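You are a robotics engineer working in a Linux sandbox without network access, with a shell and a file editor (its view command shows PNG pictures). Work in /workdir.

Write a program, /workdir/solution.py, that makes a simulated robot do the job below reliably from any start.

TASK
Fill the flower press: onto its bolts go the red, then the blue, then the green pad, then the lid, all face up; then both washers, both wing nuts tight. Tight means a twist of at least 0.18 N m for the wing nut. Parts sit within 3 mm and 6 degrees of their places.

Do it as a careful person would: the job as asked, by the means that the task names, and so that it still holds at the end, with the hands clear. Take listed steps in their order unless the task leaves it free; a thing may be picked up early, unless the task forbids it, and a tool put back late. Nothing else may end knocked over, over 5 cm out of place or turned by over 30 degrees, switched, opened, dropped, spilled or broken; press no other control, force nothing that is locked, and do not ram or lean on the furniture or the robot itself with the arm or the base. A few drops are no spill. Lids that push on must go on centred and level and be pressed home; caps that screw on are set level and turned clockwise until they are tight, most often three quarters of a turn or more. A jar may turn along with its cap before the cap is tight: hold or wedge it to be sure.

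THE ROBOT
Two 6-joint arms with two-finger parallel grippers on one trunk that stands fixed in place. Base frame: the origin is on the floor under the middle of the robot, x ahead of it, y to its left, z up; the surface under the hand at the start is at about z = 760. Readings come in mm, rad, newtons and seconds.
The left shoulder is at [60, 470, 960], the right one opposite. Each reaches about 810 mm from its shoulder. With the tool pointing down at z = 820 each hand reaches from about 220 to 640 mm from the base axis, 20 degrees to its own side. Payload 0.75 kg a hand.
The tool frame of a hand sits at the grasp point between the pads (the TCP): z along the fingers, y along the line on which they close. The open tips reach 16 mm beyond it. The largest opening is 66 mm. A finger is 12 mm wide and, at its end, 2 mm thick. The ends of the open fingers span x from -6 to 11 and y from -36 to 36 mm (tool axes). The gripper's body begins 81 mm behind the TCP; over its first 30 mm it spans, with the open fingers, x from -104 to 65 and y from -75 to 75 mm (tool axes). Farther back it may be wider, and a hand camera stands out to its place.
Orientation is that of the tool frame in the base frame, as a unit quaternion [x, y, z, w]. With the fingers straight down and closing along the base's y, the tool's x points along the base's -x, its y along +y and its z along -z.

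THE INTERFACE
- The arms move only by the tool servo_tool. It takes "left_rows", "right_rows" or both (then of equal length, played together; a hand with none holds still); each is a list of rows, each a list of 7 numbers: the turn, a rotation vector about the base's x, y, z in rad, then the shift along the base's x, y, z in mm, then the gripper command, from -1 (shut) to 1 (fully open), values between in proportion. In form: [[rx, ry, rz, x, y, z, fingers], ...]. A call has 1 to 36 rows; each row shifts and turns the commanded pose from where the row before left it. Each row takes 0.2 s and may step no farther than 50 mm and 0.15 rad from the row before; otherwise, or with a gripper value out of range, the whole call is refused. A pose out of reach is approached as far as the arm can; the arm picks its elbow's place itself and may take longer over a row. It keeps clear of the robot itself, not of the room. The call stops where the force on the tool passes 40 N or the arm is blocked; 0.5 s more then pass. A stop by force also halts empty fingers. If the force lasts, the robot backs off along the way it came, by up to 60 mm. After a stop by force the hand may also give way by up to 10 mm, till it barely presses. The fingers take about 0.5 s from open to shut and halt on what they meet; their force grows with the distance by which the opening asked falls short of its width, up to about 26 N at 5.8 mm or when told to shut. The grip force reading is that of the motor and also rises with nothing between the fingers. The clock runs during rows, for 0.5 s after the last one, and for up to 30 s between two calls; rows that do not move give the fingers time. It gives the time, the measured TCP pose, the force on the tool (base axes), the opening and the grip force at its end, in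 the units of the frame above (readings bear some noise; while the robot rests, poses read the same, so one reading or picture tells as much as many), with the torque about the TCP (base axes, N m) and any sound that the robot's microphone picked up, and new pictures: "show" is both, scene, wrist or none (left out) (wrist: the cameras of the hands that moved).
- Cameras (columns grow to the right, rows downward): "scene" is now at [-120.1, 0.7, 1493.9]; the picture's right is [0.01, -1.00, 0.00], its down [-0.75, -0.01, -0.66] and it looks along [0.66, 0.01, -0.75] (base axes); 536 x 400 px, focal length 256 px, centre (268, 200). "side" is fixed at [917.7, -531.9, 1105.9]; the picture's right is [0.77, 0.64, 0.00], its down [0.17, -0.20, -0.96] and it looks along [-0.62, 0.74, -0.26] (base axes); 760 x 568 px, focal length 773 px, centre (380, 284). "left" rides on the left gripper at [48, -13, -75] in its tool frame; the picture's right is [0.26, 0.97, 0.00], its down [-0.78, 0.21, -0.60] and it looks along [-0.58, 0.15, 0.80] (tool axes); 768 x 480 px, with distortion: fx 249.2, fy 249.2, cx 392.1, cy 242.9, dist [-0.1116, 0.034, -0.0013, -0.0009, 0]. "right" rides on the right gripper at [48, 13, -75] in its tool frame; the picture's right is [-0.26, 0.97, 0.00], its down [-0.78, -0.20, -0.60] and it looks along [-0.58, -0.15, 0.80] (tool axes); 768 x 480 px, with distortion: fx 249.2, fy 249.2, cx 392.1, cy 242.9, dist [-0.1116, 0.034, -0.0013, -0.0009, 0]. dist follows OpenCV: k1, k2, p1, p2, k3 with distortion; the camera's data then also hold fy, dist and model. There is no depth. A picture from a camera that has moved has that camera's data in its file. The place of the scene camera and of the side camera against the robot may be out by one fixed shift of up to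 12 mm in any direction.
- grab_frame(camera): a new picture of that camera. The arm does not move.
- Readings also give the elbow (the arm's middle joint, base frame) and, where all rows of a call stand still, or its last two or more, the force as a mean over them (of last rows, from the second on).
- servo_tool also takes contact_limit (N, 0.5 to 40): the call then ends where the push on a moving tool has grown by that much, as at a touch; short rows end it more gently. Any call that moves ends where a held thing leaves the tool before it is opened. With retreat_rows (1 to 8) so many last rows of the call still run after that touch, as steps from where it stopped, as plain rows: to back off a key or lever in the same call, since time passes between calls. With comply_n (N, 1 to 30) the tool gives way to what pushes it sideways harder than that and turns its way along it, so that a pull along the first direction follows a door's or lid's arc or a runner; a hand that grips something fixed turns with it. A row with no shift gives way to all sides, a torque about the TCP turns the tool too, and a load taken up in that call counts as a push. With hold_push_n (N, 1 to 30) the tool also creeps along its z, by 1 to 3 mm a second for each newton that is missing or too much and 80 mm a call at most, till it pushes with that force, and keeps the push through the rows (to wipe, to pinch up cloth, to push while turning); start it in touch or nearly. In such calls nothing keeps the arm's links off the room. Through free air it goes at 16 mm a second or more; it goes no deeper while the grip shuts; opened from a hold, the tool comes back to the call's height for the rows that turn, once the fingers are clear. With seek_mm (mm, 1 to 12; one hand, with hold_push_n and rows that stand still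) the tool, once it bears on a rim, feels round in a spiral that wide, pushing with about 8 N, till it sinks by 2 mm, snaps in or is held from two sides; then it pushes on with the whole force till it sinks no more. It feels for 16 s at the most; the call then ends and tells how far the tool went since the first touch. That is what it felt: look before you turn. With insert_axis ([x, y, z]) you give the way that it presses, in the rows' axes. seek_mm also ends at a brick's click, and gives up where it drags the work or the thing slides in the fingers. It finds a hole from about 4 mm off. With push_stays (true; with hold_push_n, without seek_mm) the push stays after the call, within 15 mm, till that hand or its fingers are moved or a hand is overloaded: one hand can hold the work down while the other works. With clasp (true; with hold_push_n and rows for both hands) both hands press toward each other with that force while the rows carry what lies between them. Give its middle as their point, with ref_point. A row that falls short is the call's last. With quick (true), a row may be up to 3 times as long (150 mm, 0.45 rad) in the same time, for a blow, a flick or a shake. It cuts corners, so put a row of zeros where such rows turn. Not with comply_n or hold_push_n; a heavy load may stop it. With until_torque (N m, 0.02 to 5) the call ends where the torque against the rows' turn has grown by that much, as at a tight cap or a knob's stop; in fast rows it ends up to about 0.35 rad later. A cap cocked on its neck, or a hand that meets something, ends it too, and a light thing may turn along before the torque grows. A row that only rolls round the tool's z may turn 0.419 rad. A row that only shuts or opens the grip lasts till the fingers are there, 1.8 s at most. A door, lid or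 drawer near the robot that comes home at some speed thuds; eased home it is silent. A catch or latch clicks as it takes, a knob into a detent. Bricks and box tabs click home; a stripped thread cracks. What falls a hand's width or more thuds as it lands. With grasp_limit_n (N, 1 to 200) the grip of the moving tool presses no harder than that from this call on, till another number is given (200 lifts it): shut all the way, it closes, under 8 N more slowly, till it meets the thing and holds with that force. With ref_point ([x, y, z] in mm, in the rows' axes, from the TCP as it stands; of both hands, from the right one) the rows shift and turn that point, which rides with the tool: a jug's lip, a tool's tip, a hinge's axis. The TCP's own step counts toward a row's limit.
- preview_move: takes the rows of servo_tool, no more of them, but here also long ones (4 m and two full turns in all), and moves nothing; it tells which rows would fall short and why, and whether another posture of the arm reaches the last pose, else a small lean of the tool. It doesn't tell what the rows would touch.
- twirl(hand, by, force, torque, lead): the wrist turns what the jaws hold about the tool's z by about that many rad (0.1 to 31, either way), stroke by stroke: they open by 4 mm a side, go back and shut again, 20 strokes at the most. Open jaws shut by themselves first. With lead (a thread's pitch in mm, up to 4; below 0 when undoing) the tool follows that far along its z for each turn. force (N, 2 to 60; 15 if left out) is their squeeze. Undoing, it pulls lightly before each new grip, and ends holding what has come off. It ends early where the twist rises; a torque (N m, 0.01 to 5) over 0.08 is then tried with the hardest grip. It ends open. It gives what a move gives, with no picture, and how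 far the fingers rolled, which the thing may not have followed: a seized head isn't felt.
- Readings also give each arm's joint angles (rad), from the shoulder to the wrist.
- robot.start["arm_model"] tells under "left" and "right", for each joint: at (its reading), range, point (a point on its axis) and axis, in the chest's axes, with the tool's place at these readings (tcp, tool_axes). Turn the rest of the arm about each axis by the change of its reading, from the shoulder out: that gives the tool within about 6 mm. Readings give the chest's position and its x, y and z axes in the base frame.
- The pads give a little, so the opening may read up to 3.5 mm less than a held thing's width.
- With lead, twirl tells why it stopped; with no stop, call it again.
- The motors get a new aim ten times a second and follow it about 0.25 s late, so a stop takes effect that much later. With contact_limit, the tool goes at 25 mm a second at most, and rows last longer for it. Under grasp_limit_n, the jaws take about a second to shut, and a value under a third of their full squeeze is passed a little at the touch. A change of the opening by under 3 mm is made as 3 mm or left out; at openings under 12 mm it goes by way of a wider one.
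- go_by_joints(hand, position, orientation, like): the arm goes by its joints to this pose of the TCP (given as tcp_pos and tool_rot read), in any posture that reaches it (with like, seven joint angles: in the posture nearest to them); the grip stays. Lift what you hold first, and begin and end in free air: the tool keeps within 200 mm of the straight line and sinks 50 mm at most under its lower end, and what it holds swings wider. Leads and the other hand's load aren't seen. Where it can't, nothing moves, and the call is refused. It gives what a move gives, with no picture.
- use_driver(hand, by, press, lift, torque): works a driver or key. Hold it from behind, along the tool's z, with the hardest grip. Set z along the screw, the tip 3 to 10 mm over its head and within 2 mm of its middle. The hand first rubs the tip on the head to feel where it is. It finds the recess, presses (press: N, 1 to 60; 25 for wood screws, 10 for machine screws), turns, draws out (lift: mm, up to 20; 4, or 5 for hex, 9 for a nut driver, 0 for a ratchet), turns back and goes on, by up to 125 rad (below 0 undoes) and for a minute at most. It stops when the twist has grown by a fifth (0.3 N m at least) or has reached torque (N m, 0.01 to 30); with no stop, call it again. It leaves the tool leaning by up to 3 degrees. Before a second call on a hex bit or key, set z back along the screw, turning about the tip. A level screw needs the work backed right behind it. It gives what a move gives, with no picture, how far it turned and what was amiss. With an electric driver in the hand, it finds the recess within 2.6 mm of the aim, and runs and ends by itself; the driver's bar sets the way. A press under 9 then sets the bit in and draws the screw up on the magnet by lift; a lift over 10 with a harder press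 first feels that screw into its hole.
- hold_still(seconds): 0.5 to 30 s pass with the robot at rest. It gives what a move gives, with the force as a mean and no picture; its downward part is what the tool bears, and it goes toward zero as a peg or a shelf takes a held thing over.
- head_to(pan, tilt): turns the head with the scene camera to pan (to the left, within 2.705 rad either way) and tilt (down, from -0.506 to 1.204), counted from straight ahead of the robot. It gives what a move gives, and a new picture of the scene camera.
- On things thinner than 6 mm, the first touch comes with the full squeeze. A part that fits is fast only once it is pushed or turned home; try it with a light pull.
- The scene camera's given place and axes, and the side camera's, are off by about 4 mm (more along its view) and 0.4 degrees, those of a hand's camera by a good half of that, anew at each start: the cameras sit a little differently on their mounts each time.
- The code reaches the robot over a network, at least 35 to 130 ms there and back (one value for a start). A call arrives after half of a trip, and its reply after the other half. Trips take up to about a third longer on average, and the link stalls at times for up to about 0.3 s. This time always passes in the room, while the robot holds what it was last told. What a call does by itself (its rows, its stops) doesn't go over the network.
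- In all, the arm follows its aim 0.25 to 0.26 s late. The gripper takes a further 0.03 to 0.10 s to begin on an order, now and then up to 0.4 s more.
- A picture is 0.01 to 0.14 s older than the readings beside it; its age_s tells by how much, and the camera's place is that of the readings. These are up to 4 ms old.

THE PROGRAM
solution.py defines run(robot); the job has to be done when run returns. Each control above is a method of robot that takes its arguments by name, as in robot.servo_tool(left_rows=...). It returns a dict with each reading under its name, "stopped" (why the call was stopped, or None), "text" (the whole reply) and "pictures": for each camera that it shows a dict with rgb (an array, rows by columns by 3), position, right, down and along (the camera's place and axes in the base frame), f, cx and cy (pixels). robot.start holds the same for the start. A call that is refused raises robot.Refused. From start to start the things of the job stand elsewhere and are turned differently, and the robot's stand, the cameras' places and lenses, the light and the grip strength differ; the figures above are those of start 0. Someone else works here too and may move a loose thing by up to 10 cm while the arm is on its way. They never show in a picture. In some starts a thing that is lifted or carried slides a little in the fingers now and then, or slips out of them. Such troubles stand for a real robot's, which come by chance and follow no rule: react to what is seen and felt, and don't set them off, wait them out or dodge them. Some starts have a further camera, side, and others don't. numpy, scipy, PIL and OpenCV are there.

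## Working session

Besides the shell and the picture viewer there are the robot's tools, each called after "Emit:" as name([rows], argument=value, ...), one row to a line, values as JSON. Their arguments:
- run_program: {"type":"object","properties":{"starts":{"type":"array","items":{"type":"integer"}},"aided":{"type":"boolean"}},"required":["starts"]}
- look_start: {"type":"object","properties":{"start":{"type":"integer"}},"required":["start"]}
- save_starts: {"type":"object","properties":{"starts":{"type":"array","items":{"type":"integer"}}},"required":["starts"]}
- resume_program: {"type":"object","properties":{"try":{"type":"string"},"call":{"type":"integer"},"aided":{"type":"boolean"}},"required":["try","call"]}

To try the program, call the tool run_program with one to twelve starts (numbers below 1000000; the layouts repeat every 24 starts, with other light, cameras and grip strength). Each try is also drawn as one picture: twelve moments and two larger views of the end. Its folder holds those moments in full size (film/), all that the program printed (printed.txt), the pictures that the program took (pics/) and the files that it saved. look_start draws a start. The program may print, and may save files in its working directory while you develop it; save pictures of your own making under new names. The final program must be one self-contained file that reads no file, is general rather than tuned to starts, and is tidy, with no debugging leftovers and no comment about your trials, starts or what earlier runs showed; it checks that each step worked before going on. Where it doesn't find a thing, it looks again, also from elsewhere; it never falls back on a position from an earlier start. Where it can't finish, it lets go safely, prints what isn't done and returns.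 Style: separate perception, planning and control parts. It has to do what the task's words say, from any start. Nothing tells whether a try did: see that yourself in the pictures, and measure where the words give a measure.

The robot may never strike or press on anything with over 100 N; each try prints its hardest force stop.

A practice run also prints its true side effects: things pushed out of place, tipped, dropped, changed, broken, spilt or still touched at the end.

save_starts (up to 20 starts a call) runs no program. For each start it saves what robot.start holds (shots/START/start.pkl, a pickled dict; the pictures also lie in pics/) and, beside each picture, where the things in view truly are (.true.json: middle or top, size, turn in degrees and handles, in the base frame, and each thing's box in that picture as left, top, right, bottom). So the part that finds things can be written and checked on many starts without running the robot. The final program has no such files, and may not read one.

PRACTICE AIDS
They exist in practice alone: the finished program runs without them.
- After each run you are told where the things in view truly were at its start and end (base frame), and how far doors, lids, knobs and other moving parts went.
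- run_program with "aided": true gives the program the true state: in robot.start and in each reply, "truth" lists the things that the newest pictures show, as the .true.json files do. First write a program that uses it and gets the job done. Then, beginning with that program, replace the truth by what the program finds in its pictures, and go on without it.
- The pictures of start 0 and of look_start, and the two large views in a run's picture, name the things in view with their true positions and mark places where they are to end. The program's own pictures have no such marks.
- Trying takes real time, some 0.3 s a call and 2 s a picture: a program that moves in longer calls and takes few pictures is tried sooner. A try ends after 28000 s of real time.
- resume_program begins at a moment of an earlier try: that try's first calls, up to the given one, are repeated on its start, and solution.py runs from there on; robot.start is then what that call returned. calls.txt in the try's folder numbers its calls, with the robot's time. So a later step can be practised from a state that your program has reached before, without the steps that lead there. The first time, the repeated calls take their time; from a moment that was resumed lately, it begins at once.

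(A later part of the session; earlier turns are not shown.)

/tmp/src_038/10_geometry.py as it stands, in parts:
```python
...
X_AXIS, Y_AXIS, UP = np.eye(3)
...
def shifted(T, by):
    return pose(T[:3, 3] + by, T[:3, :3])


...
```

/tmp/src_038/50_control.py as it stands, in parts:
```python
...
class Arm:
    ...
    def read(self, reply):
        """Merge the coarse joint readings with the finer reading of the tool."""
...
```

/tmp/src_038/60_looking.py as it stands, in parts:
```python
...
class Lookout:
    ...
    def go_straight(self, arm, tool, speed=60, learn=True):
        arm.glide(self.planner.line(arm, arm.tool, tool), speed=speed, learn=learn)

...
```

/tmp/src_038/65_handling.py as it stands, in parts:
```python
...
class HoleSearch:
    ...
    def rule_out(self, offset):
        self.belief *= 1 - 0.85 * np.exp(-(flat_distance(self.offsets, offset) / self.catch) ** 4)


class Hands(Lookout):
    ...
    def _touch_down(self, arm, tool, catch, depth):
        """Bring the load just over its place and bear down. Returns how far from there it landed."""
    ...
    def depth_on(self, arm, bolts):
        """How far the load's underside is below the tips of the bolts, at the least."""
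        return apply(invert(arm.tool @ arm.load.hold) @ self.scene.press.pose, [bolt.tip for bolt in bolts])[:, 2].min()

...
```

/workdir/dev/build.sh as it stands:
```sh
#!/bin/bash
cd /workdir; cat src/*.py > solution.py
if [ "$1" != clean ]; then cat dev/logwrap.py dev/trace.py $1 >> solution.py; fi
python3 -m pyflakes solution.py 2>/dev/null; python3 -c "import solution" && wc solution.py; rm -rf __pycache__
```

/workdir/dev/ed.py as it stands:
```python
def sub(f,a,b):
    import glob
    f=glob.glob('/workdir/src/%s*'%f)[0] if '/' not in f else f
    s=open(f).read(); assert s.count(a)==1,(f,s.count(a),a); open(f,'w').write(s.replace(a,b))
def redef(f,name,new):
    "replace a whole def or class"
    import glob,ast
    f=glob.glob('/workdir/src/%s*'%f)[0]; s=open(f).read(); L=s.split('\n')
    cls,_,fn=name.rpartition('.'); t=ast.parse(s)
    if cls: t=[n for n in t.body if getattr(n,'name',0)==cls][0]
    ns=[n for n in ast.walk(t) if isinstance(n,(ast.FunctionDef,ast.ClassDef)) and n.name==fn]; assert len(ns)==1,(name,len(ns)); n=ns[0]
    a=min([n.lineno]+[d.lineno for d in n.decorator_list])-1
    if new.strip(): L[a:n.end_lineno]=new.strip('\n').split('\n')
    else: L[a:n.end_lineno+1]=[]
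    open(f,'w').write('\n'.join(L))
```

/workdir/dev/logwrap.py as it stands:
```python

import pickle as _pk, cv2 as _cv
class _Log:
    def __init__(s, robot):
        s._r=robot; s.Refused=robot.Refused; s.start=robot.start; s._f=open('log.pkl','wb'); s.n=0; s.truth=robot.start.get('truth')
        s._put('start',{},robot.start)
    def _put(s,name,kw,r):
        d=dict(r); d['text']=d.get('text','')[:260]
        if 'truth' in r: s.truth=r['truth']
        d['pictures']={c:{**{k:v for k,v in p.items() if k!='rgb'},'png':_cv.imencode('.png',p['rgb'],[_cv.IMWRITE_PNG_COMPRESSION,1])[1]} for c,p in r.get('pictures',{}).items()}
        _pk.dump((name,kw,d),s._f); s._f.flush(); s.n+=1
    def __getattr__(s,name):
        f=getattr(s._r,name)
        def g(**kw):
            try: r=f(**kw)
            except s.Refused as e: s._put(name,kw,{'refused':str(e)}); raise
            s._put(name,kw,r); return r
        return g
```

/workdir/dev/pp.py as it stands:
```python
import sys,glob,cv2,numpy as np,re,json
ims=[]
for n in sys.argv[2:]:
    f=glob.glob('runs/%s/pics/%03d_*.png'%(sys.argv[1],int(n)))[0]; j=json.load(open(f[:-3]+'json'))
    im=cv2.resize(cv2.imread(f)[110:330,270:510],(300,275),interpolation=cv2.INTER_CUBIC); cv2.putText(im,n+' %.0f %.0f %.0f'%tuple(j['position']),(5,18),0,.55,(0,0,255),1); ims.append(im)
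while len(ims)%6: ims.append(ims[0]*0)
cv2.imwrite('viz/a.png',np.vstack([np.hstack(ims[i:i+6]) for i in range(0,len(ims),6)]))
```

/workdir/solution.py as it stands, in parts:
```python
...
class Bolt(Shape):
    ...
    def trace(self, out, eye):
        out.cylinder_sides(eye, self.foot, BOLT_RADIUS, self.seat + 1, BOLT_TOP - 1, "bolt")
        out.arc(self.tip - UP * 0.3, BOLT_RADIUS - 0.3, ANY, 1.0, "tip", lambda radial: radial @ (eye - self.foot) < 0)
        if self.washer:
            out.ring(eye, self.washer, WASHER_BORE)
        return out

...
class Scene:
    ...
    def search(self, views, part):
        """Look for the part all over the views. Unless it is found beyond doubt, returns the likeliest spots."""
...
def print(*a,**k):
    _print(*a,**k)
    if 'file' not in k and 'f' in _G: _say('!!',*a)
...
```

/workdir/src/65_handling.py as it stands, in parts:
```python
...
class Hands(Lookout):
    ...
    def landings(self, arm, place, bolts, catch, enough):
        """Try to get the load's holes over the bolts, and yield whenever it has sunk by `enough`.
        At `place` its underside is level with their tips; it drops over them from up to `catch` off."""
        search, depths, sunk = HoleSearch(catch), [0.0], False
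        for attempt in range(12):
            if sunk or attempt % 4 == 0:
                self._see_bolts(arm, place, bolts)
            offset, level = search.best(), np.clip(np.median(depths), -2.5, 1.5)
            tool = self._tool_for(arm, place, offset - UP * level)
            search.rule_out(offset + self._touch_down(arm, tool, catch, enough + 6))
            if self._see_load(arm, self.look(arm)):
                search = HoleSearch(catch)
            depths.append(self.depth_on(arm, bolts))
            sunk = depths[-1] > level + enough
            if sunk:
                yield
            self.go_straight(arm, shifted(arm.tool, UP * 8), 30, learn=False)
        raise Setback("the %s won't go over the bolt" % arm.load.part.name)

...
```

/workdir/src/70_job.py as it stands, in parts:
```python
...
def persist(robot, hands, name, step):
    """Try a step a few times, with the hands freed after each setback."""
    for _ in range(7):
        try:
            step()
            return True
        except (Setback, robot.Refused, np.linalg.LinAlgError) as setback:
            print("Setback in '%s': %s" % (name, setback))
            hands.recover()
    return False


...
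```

Emit:
run_program(starts=[120,122,130], aided=true)

```text
start 120: the program ran to its end; ended at 1681 s after 849 calls; force stops 0; side effects: none; picture: runs/039_start120/film.png
truly, at the start (base frame, mm): flower press base middle [499.0, 78.0, 794.0], turned -88.0 degrees; poppy pad middle [334.0, -28.0, 777.0], turned -92.0 degrees; cornflower pad middle [419.0, 183.0, 777.0], turned -92.0 degrees; blotter pad middle [341.0, 186.0, 777.0], turned -92.0 degrees; flower press lid middle [412.0, -31.0, 779.0], turned -92.0 degrees; thick washer middle [511.0, 203.0, 763.0], turned 162.0 degrees; thick washer middle [487.0, -74.0, 763.0], turned 23.0 degrees; wing nut middle [626.0, 215.0, 766.0], turned 102.0 degrees; wing nut middle [445.0, -202.0, 766.0], turned 110.0 degrees; drying board middle [377.0, 77.0, 766.0], turned -92.0 degrees; sketchbook cover middle [749.0, -290.0, 762.0], turned to 180.0 degrees (shut 0.0, open 180.0)
truly, at the end (base frame, mm): flower press base middle [499.0, 83.0, 794.0], turned -88.0 degrees; poppy pad middle [499.0, 82.0, 778.0], turned -88.0 degrees; cornflower pad middle [500.0, 83.0, 787.0], turned 92.0 degrees; blotter pad middle [499.0, 84.0, 796.0], turned 92.0 degrees; flower press lid middle [499.0, 83.0, 807.0], turned -88.0 degrees; thick washer middle [496.0, 157.0, 816.0], turned -154.0 degrees; thick washer middle [503.0, 10.0, 816.0], turned -4.0 degrees; wing nut middle [496.0, 157.0, 829.0], turned -51.0 degrees; wing nut middle [502.0, 10.0, 829.0], turned 127.0 degrees; round brush middle [614.0, -525.0, 775.0], turned 90.0 degrees; drying board middle [377.0, 77.0, 766.0], turned -92.0 degrees
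truly, parts that move: sketchbook cover turns from 0 (shut) to 180 (open) degrees: 180 at the start, 180 to 180 on the way, 180 at the end; painted page turns from 0 (shut) to 180 (open) degrees: -0 at the start, -0 to -0 on the way, -0 at the end
The press is filled and both wing nuts are tight.

start 122: the program ran to its end; ended at 1754 s after 891 calls; force stops 0; side effects: none; picture: runs/039_start122/film.png
truly, at the start (base frame, mm): flower press base middle [492.0, 62.0, 794.0], turned -90.0 degrees; poppy pad middle [338.0, -45.0, 777.0], turned -90.0 degrees; cornflower pad middle [416.0, 169.0, 777.0], turned -90.0 degrees; blotter pad middle [338.0, 169.0, 777.0], turned -90.0 degrees; flower press lid middle [496.0, -210.0, 766.0], turned -84.0 degrees; thick washer middle [521.0, 202.0, 763.0], turned -75.0 degrees; thick washer middle [426.0, -203.0, 763.0], turned 66.0 degrees; wing nut middle [666.0, 52.0, 766.0], turned -43.0 degrees; wing nut middle [516.0, -56.0, 766.0], turned -30.0 degrees; drying board middle [377.0, 62.0, 766.0], turned -90.0 degrees
truly, at the end (base frame, mm): flower press base middle [491.0, 66.0, 794.0], turned -89.0 degrees; poppy pad middle [491.0, 66.0, 778.0], turned -89.0 degrees; cornflower pad middle [491.0, 65.0, 787.0], turned 90.0 degrees; blotter pad middle [492.0, 65.0, 796.0], turned 91.0 degrees; flower press lid middle [491.0, 66.0, 807.0], turned -89.0 degrees; thick washer middle [490.0, 139.0, 816.0], turned -91.0 degrees; thick washer middle [492.0, -8.0, 816.0], turned -109.0 degrees; wing nut middle [490.0, 140.0, 829.0], turned -53.0 degrees; wing nut middle [492.0, -8.0, 829.0], turned -137.0 degrees; round brush middle [614.0, -525.0, 775.0], turned 90.0 degrees
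truly, parts that move: sketchbook cover turns from 0 (shut) to 180 (open) degrees: 180 at the start, 180 to 180 on the way, 180 at the end; painted page turns from 0 (shut) to 180 (open) degrees: -0 at the start, -0 to -0 on the way, -0 at the end
Setback in 'put the right washer on': the washer is no longer where it was
The press is filled and both wing nuts are tight.

start 130: the program ran to its end; ended at 1603 s after 822 calls; force stops 0; side effects: none; picture: runs/039_start130/film.png
truly, at the start (base frame, mm): flower press base middle [511.0, 24.0, 794.0], turned -90.0 degrees; poppy pad middle [341.0, -34.0, 777.0], turned -88.0 degrees; cornflower pad middle [410.0, 183.0, 777.0], turned -88.0 degrees; blotter pad middle [332.0, 180.0, 777.0], turned -88.0 degrees; flower press lid middle [419.0, -31.0, 779.0], turned -88.0 degrees; thick washer middle [524.0, 159.0, 763.0], turned -84.0 degrees; thick washer middle [338.0, -169.0, 763.0], turned -156.0 degrees; wing nut middle [589.0, 252.0, 766.0], turned 108.0 degrees; wing nut middle [484.0, -170.0, 766.0], turned 26.0 degrees; drying board middle [376.0, 75.0, 766.0], turned -88.0 degrees; sketchbook cover middle [749.0, -290.0, 762.0], turned to 180.0 degrees (shut 0.0, open 180.0)
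truly, at the end (base frame, mm): flower press base middle [508.0, 28.0, 794.0], turned -90.0 degrees; poppy pad middle [508.0, 27.0, 778.0], turned -90.0 degrees; cornflower pad middle [507.0, 27.0, 787.0], turned 90.0 degrees; blotter pad middle [508.0, 27.0, 796.0], turned 90.0 degrees; flower press lid middle [508.0, 27.0, 807.0], turned -90.0 degrees; thick washer middle [508.0, 101.0, 816.0], turned -115.0 degrees; thick washer middle [508.0, -47.0, 816.0], turned 53.0 degrees; wing nut middle [508.0, 102.0, 829.0], turned -88.0 degrees; wing nut middle [508.0, -46.0, 829.0], turned -151.0 degrees; round brush middle [614.0, -525.0, 775.0], turned 90.0 degrees; drying board middle [376.0, 75.0, 766.0], turned -88.0 degrees
truly, parts that move: sketchbook cover turns from 0 (shut) to 180 (open) degrees: 180 at the start, 180 to 180 on the way, 180 at the end; painted page turns from 0 (shut) to 180 (open) degrees: -0 at the start, -0 to -0 on the way, -0 at the end; top art cabinet drawer slides from 0 (shut) to 415 (open) mm: 0 at the start, 0 to 0 on the way, 0 at the end
The press is filled and both wing nuts are tight.
```

```bash
cd /workdir && cp /tmp/solution_038.py solution.py && cat > /tmp/s2.py <<'E'
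import glob,re,sys,collections,numpy as np
for b in sys.argv[1:]:
    H=collections.defaultdict(list); bad=[]
    for f in sorted(glob.glob('runs/%s_*/trace.txt'%b)):
        n=0;k=None
        for l in open(f):
            if '_touch_down' in l: n+=1
            g=re.search(r' pick (\w+) ([a-z ]+) \(',l)
            if g or 'end cpu' in l:
                if n:
                    H[k].append(n)
                    if n>4: bad.append('%s:%s:%s:%d'%(f.split('/')[1][9:],at,k,n))
                n=0
                if g: k={'washer':'was','wing nut':'nut'}.get(g[2],'slab'); at=l.split()[0]
    print(b,{k:np.bincount(v)[1:].tolist() for k,v in H.items()},bad)
E
python3 /tmp/s2.py 031 032 033 034 035 036 037 039; for s in 122 130; do ls runs/038_start$s/pics | grep png | sort -n | tr '\n' ' ' | sed 's/.png//g; s/_left/L/g; s/_right/R/g' | cut -c100-; echo; done
```

```text
031 {} []
032 {} []
033 {'slab': [37, 2, 0, 1, 1], 'was': [13, 3, 2], 'nut': [13, 4, 0, 1]} ['49:178:slab:5']
034 {'slab': [31, 0, 1], 'was': [9, 1, 1, 0, 0, 0, 1], 'nut': [7, 0, 1, 0, 1]} ['77:547:was:7', '93:571:nut:5']
035 {'slab': [29, 1, 1, 1], 'was': [14, 2], 'nut': [10, 2, 1, 0, 2, 0, 0, 1]} ['116:575:nut:5', '118:802:nut:8', '99:826:nut:5']
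036 {'slab': [11, 2, 0, 1], 'was': [6], 'nut': [4]} []
037 {'slab': [23, 1], 'was': [10, 1], 'nut': [7, 1, 1, 0, 1]} ['117:573:nut:5']
039 {'slab': [12], 'was': [5, 1], 'nut': [5, 0, 0, 0, 1]} ['122:448:nut:5']
063R 067R 071R 077L 081L 084L 088L 091L 095L 098L 102L 108L 111L 125L 128L 142L 158L 161L 164L 170L 173L 181L 184L 191L 196L 201L 204L 218L 221L 229L 236L 244L 248L 251L 262L 266L 272L 277L 284R 287R 300R 303R 306R 312L 315L 323L 327L 333L 338L 343L 346L 356L 359L 374L 388L 395L 401R 404R 418R 421R 427R 432R 439L 442L 456L 459L 462L 468L 471L 493L 496L 499L 504L 507L 523L 526L 529L 535R 538R 559R 562R 566R 572L 575L 586R 589R 604R 607R 620R 631R 643R 651R 665R 674R 687R 698R 707R 715R 731R 747R 762R 778L 783R 786R 798L 801L 815L 818L 830L 840L 848L 860L 869L 880L 888L 899L 911L 922L 931L 945L 962L 983R 988L 991L 1003L 1007L 1010L 1013L 

063R 067R 071R 077L 081L 084L 088L 091L 095L 098L 102L 107R 111R 114R 121L 125L 132L 136L 145L 153L 157L 160L 164L 167L 170L 174L 179L 182L 192L 195L 204L 210L 215L 218L 228L 231L 243L 250L 255L 258L 261L 264L 267L 271L 276L 279L 292L 295L 301L 307L 312L 315L 329L 332L 342L 349L 355R 358R 369R 372R 384R 391R 397L 400L 419L 422L 425L 432R 435R 454R 457R 460R 466L 469L 481R 484R 496R 499R 507R 517R 526R 538R 546R 556R 569R 581R 590R 603R 617R 631R 646R 662L 667R 670R 682L 686L 696L 699L 713L 722L 733L 745L 754L 763L 771L 783R 788L 791L 794L 800R 803R 817L 821L 830L 841L 852L 863L 878L 898L 914L 933R 939R 942R 956R 
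```

```bash
cd /workdir && python3 dev/pp.py 038_start130 696 699 713 722 733 745 754 763 771 817 821 830 841 852 863 878 898 914; grep -n "" runs/038_start130/calls.txt | sed -n 712,740p | cut -d: -f2 | tr '\n' ';'; echo; grep "^ 448" -A400 runs/039_start122/trace.txt | grep -v "held_pose" | head -48 | cut -c1-150
```

```text
712 1412.1 s hold_still;713 1412.2 s grab_frame;714 1413.8 s servo_tool;715 1415.2 s servo_tool;716 1416.6 s servo_tool;717 1418.0 s servo_tool;718 1419.5 s servo_tool;719 1421.1 s servo_tool;720 1423.9 s servo_tool;721 1425.3 s servo_tool;722 1427.5 s servo_tool;723 1430.5 s servo_tool;724 1431.6 s hold_still;725 1431.7 s grab_frame;726 1437.3 s servo_tool;727 1441.5 s servo_tool;728 1443.1 s servo_tool;729 1444.2 s hold_still;730 1444.3 s grab_frame;731 1448.6 s servo_tool;732 1449.7 s hold_still;733 1449.8 s grab_frame;734 1454.1 s servo_tool;735 1455.2 s hold_still;736 1455.3 s grab_frame;737 1461.5 s servo_tool;738 1467.0 s servo_tool;739 1468.7 s servo_tool;740 1469.8 s hold_still;
 448   909 hold_press -> (491.7 -38.3 760.0 y90.9 t0.0)
 448   909 pick right wing nut (444.5 -200.0 760.0 y33.3 t0.1) hub_grips c0.0 lean 0/0 goal (444.5 -200.0 760.0 y33.3 t0.1)
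 453   918  _follow -> wing nut Nut 0.62 n48 d[-0.17 -0.24  0.71  0.01 -0.11  0.24]
 456   921  _follow -> wing nut Nut 0.51 n64 d[-0.04  0.12  0.17  0.23 -0.1  -0.55]
 459   927  _lower_around -> miss [-0.56 -0.36 -0.69  0.01  0.15  0.09]
 460   929  shut_on -> True 12.0
 465   940 _follow -> press Press 0.73 n64 d[-1.15  0.39 -1.35  0.62  0.46 -0.26]
 465   940 _follow -> press Bolt 0.83 n60 d[-0.14 -0.58  0.38  0.13  0.09 -0.07]
 468   945 _follow -> press Press 0.67 n61 d[-0.95 -1.25  0.54  0.07  0.65 -0.26]
 468   945 _follow -> press Bolt 0.63 n62 d[ 0.32 -0.36  0.04  0.13  0.13  0.11]
 472   954 _touch_down -> landing [-0.12 -0.09] miss [-0.28  0.53  1.37  0.26 -0.42  0.06] F[-5.  -3.  -4.1]
 474   955 depth_on -> 0.5
 484   971 _touch_down -> landing [0.12 0.19] miss [-1.21 -0.78 -1.26  0.46 -0.94  1.  ] F[-2.3 -2.2  1.6]
 486   972 depth_on -> -0.9
 499   994 _touch_down -> landing [0.85 0.25] miss [-1.94 -1.18 -1.23  0.63 -0.92 -0.13] F[ 0.4  1.3 -0.5]
 501   996 depth_on -> -1.0
 511  1012 _touch_down -> landing [2.05 0.69] miss [-3.13 -1.56 -0.3   0.46 -0.83  1.07] F[-0.1 -0.6  0.5]
 513  1014 depth_on -> -0.8
 518  1021 _follow -> press Press 0.69 n72 d[ 0.75  0.56 -0.73  0.24  0.11  0.24]
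 518  1021 _follow -> press Bolt 0.82 n61 d[ 0.53 -0.32  0.6  -0.07  0.15  0.19]
 521  1026 _follow -> press Press 0.70 n62 d[-0.94 -0.78  0.25  0.05  0.6  -0.25]
 521  1026 _follow -> press Bolt 0.69 n61 d[ 0.38  0.03  0.11  0.17 -0.02  0.13]
 525  1034 _touch_down -> landing [ 0.18 -0.15] miss [-0.15  0.24  2.78 -0.   -0.47 -0.02] F[-0.3  0.4  1.7]
 527  1036 depth_on -> 2.0
 529  1045 _turn -> False wrist -160 tq 0.06 twist 0.11 open 12.0 z 824.8 hub 826.3
 537  1061 _follow -> wing nut Nut 0.65 n75 d[-0.88 -0.28 -0.01  0.22  0.08  3.2 ]
 543  1071 shut_on -> True 12.0
 545  1077 _turn -> False wrist -135 tq 0.00 twist 0.08 open 12.0 z 823.7 hub 825.1
 550  1086 _follow -> wing nut Nut 0.66 n75 d[ 0.53  0.28  0.65  0.18 -0.01  0.75]
 552  1090 shut_on -> True 12.0
 554  1096 _turn -> False wrist -134 tq 0.04 twist 0.09 open 12.0 z 826.5 hub 824.8
 559  1105 _follow -> wing nut Nut 0.66 n71 d[-0.32  0.58  0.2   0.52  0.14  1.56]
 561  1109 shut_on -> True 12.0
 563  1115 _turn -> False wrist -134 tq 0.05 twist 0.04 open 12.0 z 824.6 hub 824.3
 568  1125 _follow -> wing nut Nut 0.66 n75 d[-0.83 -0.15  0.13  0.32 -0.03  0.71]
 569  1127 shut_on -> True 12.0
 571  1133 _turn -> False wrist -133 tq 0.02 twist 0.07 open 12.0 z 822.7 hub 823.9
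 576  1143 _follow -> wing nut Nut 0.62 n77 d[ 0.01 -1.5  -0.53 -0.27  0.52  1.75]
 577  1146 shut_on -> True 12.0
 579  1152 _turn -> False wrist -132 tq 0.04 twist 0.06 open 12.0 z 822.2 hub 823.2
 584  1161 _follow -> wing nut Nut 0.66 n76 d[ 0.25 -0.62 -0.11  0.54  0.07  3.08]
 588  1168 shut_on -> True 12.0
 590  1174 _turn -> False wrist -134 tq 0.08 twist 0.09 open 12.0 z 822.2 hub 822.7
 595  1184 _follow -> wing nut Nut 0.65 n76 d[-0.31 -0.14  0.08  0.5  -0.07  1.32]
 597  1188 shut_on -> True 12.0
 599  1194 _turn -> False wrist -134 tq 0.06 twist 0.04 open 11.2 z 821.5 hub 822.2
 604  1204 _follow -> wing nut Nut 0.47 n78 d[ 0.14 -0.03  0.31  0.81  0.34  8.  ]
 606  1210 shut_on -> True 11.6
```

View /workdir/viz/a.png

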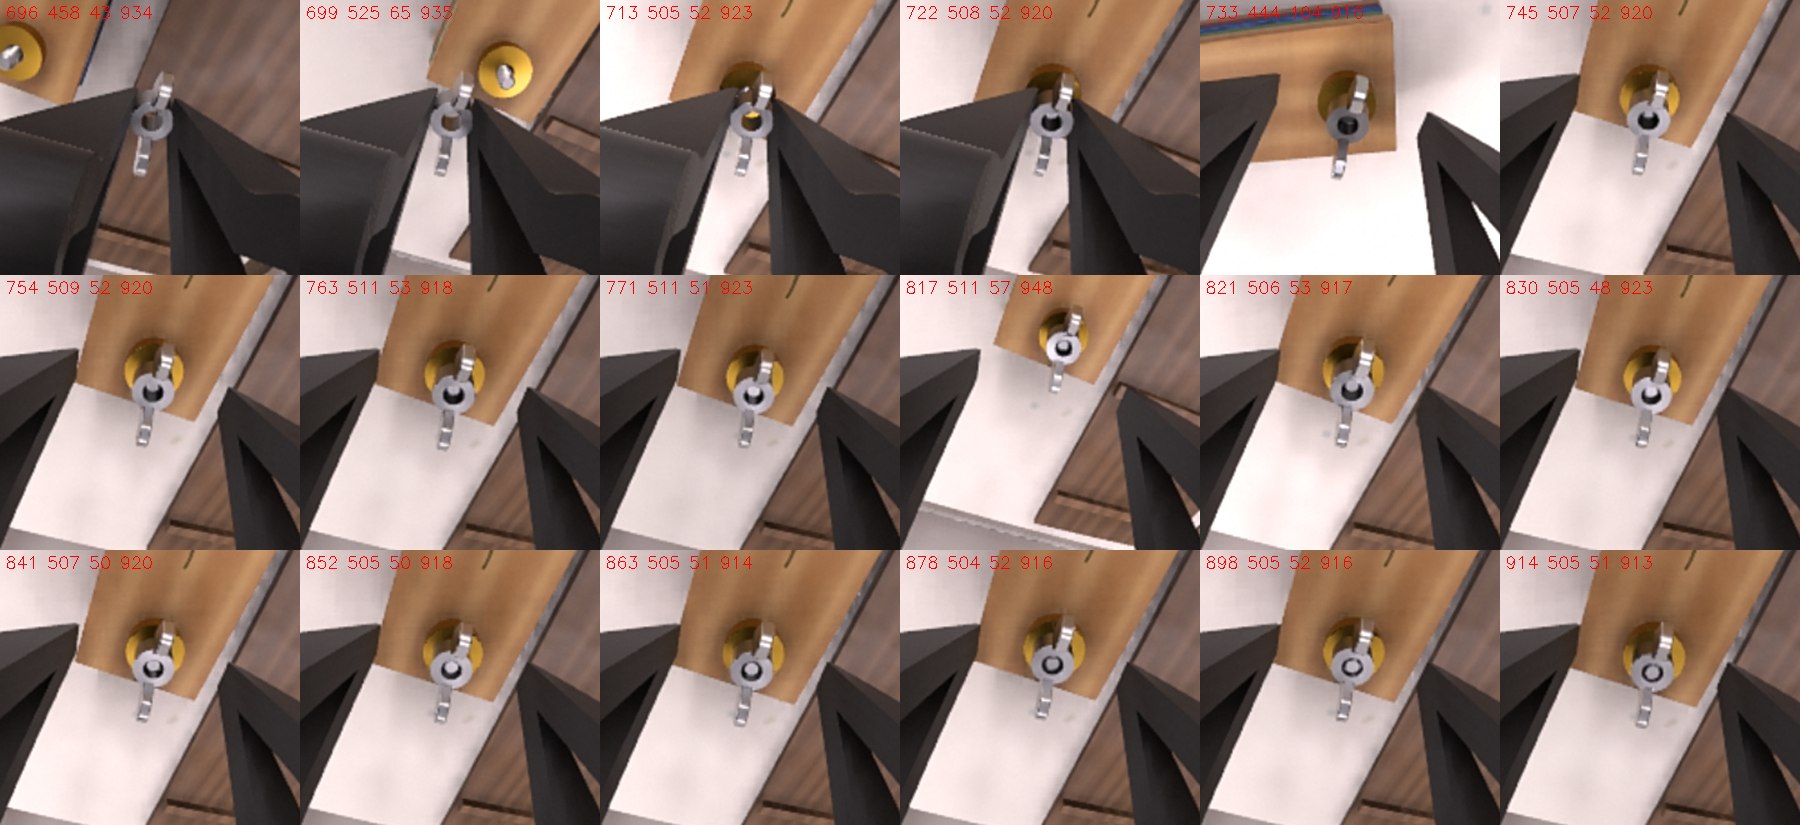

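```bash
cd /workdir && cat > /tmp/s3.py <<'E'
import glob,re,sys,collections,numpy as np
for f in sorted(glob.glob('runs/03[3-9]_*/trace.txt')):
    n=[];k=None
    for l in open(f):
        if '_touch_down' in l: t=re.search(r'landing \[(.*?)\] miss \[(.*?)\] F\[(.*?)\]',l); a,m,F=[np.array(x.split(),float) for x in t.groups()]
        if 'depth_on' in l: n.append('%s(%.1f,%.1f)'%(l.split()[-1],*a))
        g=re.search(r' pick (\w+) ([a-z ]+) \(.*lean (\S+)',l)
        if g or 'end cpu' in l:
            if len(n)>(1 if k and 'washer' in k else 3): print(f.split('/')[1],k,' '.join(n))
            n=[]
            if g: k=g[1][0]+' '+g[2]+' '+g[3]
E
python3 /tmp/s3.py
```

```text
033_start30 l washer 0/0 0.1(-1.4,1.1) 8.0(-1.4,0.0)
033_start33 l blue pad 15/15 -0.8(0.3,0.4) -1.3(-0.1,0.2) -0.8(-0.5,0.3) 8.1(0.5,0.3)
033_start46 l washer 20/20 2.1(0.5,-0.5) 0.2(0.3,-1.3) 8.3(0.1,-0.3)
033_start49 l red pad 20/20 0.5(-0.5,0.6) 0.6(-0.6,0.6) 0.7(-0.2,0.2) 0.8(-0.5,0.6) 8.3(0.2,0.6)
033_start51 l washer -10/-10 -0.4(0.5,0.1) 8.5(-0.2,0.0)
033_start51 r washer 20/20 -1.6(0.0,0.2) 6.4(-0.2,-0.4)
033_start56 l washer 0/0 -1.1(0.7,-0.2) -0.9(1.7,-1.0) 6.5(-0.2,0.5)
033_start56 r wing nut 0/0 -0.3(0.0,0.7) -1.3(1.6,1.4) -1.0(0.8,1.4) 2.4(0.4,0.7)
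034_start72 r washer 28/28 -0.7(-0.1,0.1) -0.2(0.1,0.0) 7.6(0.0,-0.1)
034_start77 r washer 14/35 -1.0(-0.6,0.6) -0.9(0.0,-0.2) -1.1(-0.3,0.7) -1.1(-0.1,-0.1) -0.5(0.0,-0.1) -0.8(-0.2,-0.2) 8.3(-0.0,-0.0)
034_start93 r wing nut 0/0 -0.5(0.8,0.8) -0.5(0.1,0.4) 0.3(-0.1,-0.2) -0.3(0.3,0.3) 2.2(-0.1,0.0)
035_start103 l washer -12/10 -1.3(0.4,-0.1) 6.9(0.3,-0.6)
035_start108 l red pad 10/10 -0.7(0.5,0.4) -0.6(0.2,0.4) -0.6(0.2,-0.4) 8.7(0.1,-0.1)
035_start116 r wing nut 0/0 -0.6(0.1,-0.0) -0.7(0.5,0.4) -0.9(0.3,-0.1) -0.7(-0.2,0.1) 1.3(0.0,0.1)
035_start118 r wing nut 0/0 -0.4(0.1,0.2) -0.5(0.2,-0.2) 0.2(1.1,-0.7) -0.4(-0.2,0.1) -0.6(-0.1,0.0) -0.6(-0.1,0.2) -0.2(0.2,0.8) 2.8(-0.3,-0.3)
035_start99 l washer 10/10 -1.0(-0.1,-0.5) 8.1(-0.1,-0.0)
035_start99 r wing nut 0/0 0.4(-2.1,-2.7) -0.1(-0.0,-0.0) 0.2(-1.5,-0.3) 0.2(-0.4,0.3) 2.9(-0.3,-0.3)
036_start110 l lid 15/15 -0.9(-0.6,-0.3) -0.8(-0.2,0.2) -0.9(-0.2,0.1) 5.9(0.3,0.1)
037_start110 r washer 28/28 -0.9(0.6,-0.2) 6.3(0.1,-0.1)
037_start117 r wing nut 0/0 -1.6(0.1,0.1) -1.0(-0.0,-0.2) -0.8(-0.1,0.2) -0.5(-0.5,-0.2) 2.7(-0.2,-0.0)
039_start120 r washer 28/28 -0.4(0.1,0.3) 4.7(-0.8,0.6)
039_start122 r wing nut 0/0 0.5(-0.1,-0.1) -0.9(0.1,0.2) -1.0(0.8,0.2) -0.8(2.0,0.7) 2.0(0.2,-0.1)
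```

```bash
cd /workdir && cat > /tmp/e.py <<'E'
exec(open('/workdir/dev/ed.py').read())
sub('65','''            search.rule_out(offset + self._touch_down(arm, tool, catch, enough + 6))
''','''            search.rule_out(offset + self._touch_down(arm, tool, catch, enough + 6))
            if 0.9 < self.depth_on(arm, bolts) - level < enough:        # it may have just begun to sink
                self.go_straight(arm, shifted(arm.tool, -UP * 7), 12, learn=False)
''')
sub('70','for _ in range(7):','for _ in range(10):')
E
python3 /tmp/e.py; dev/build.sh
```

```text
  2910  17040 146057 solution.py
```

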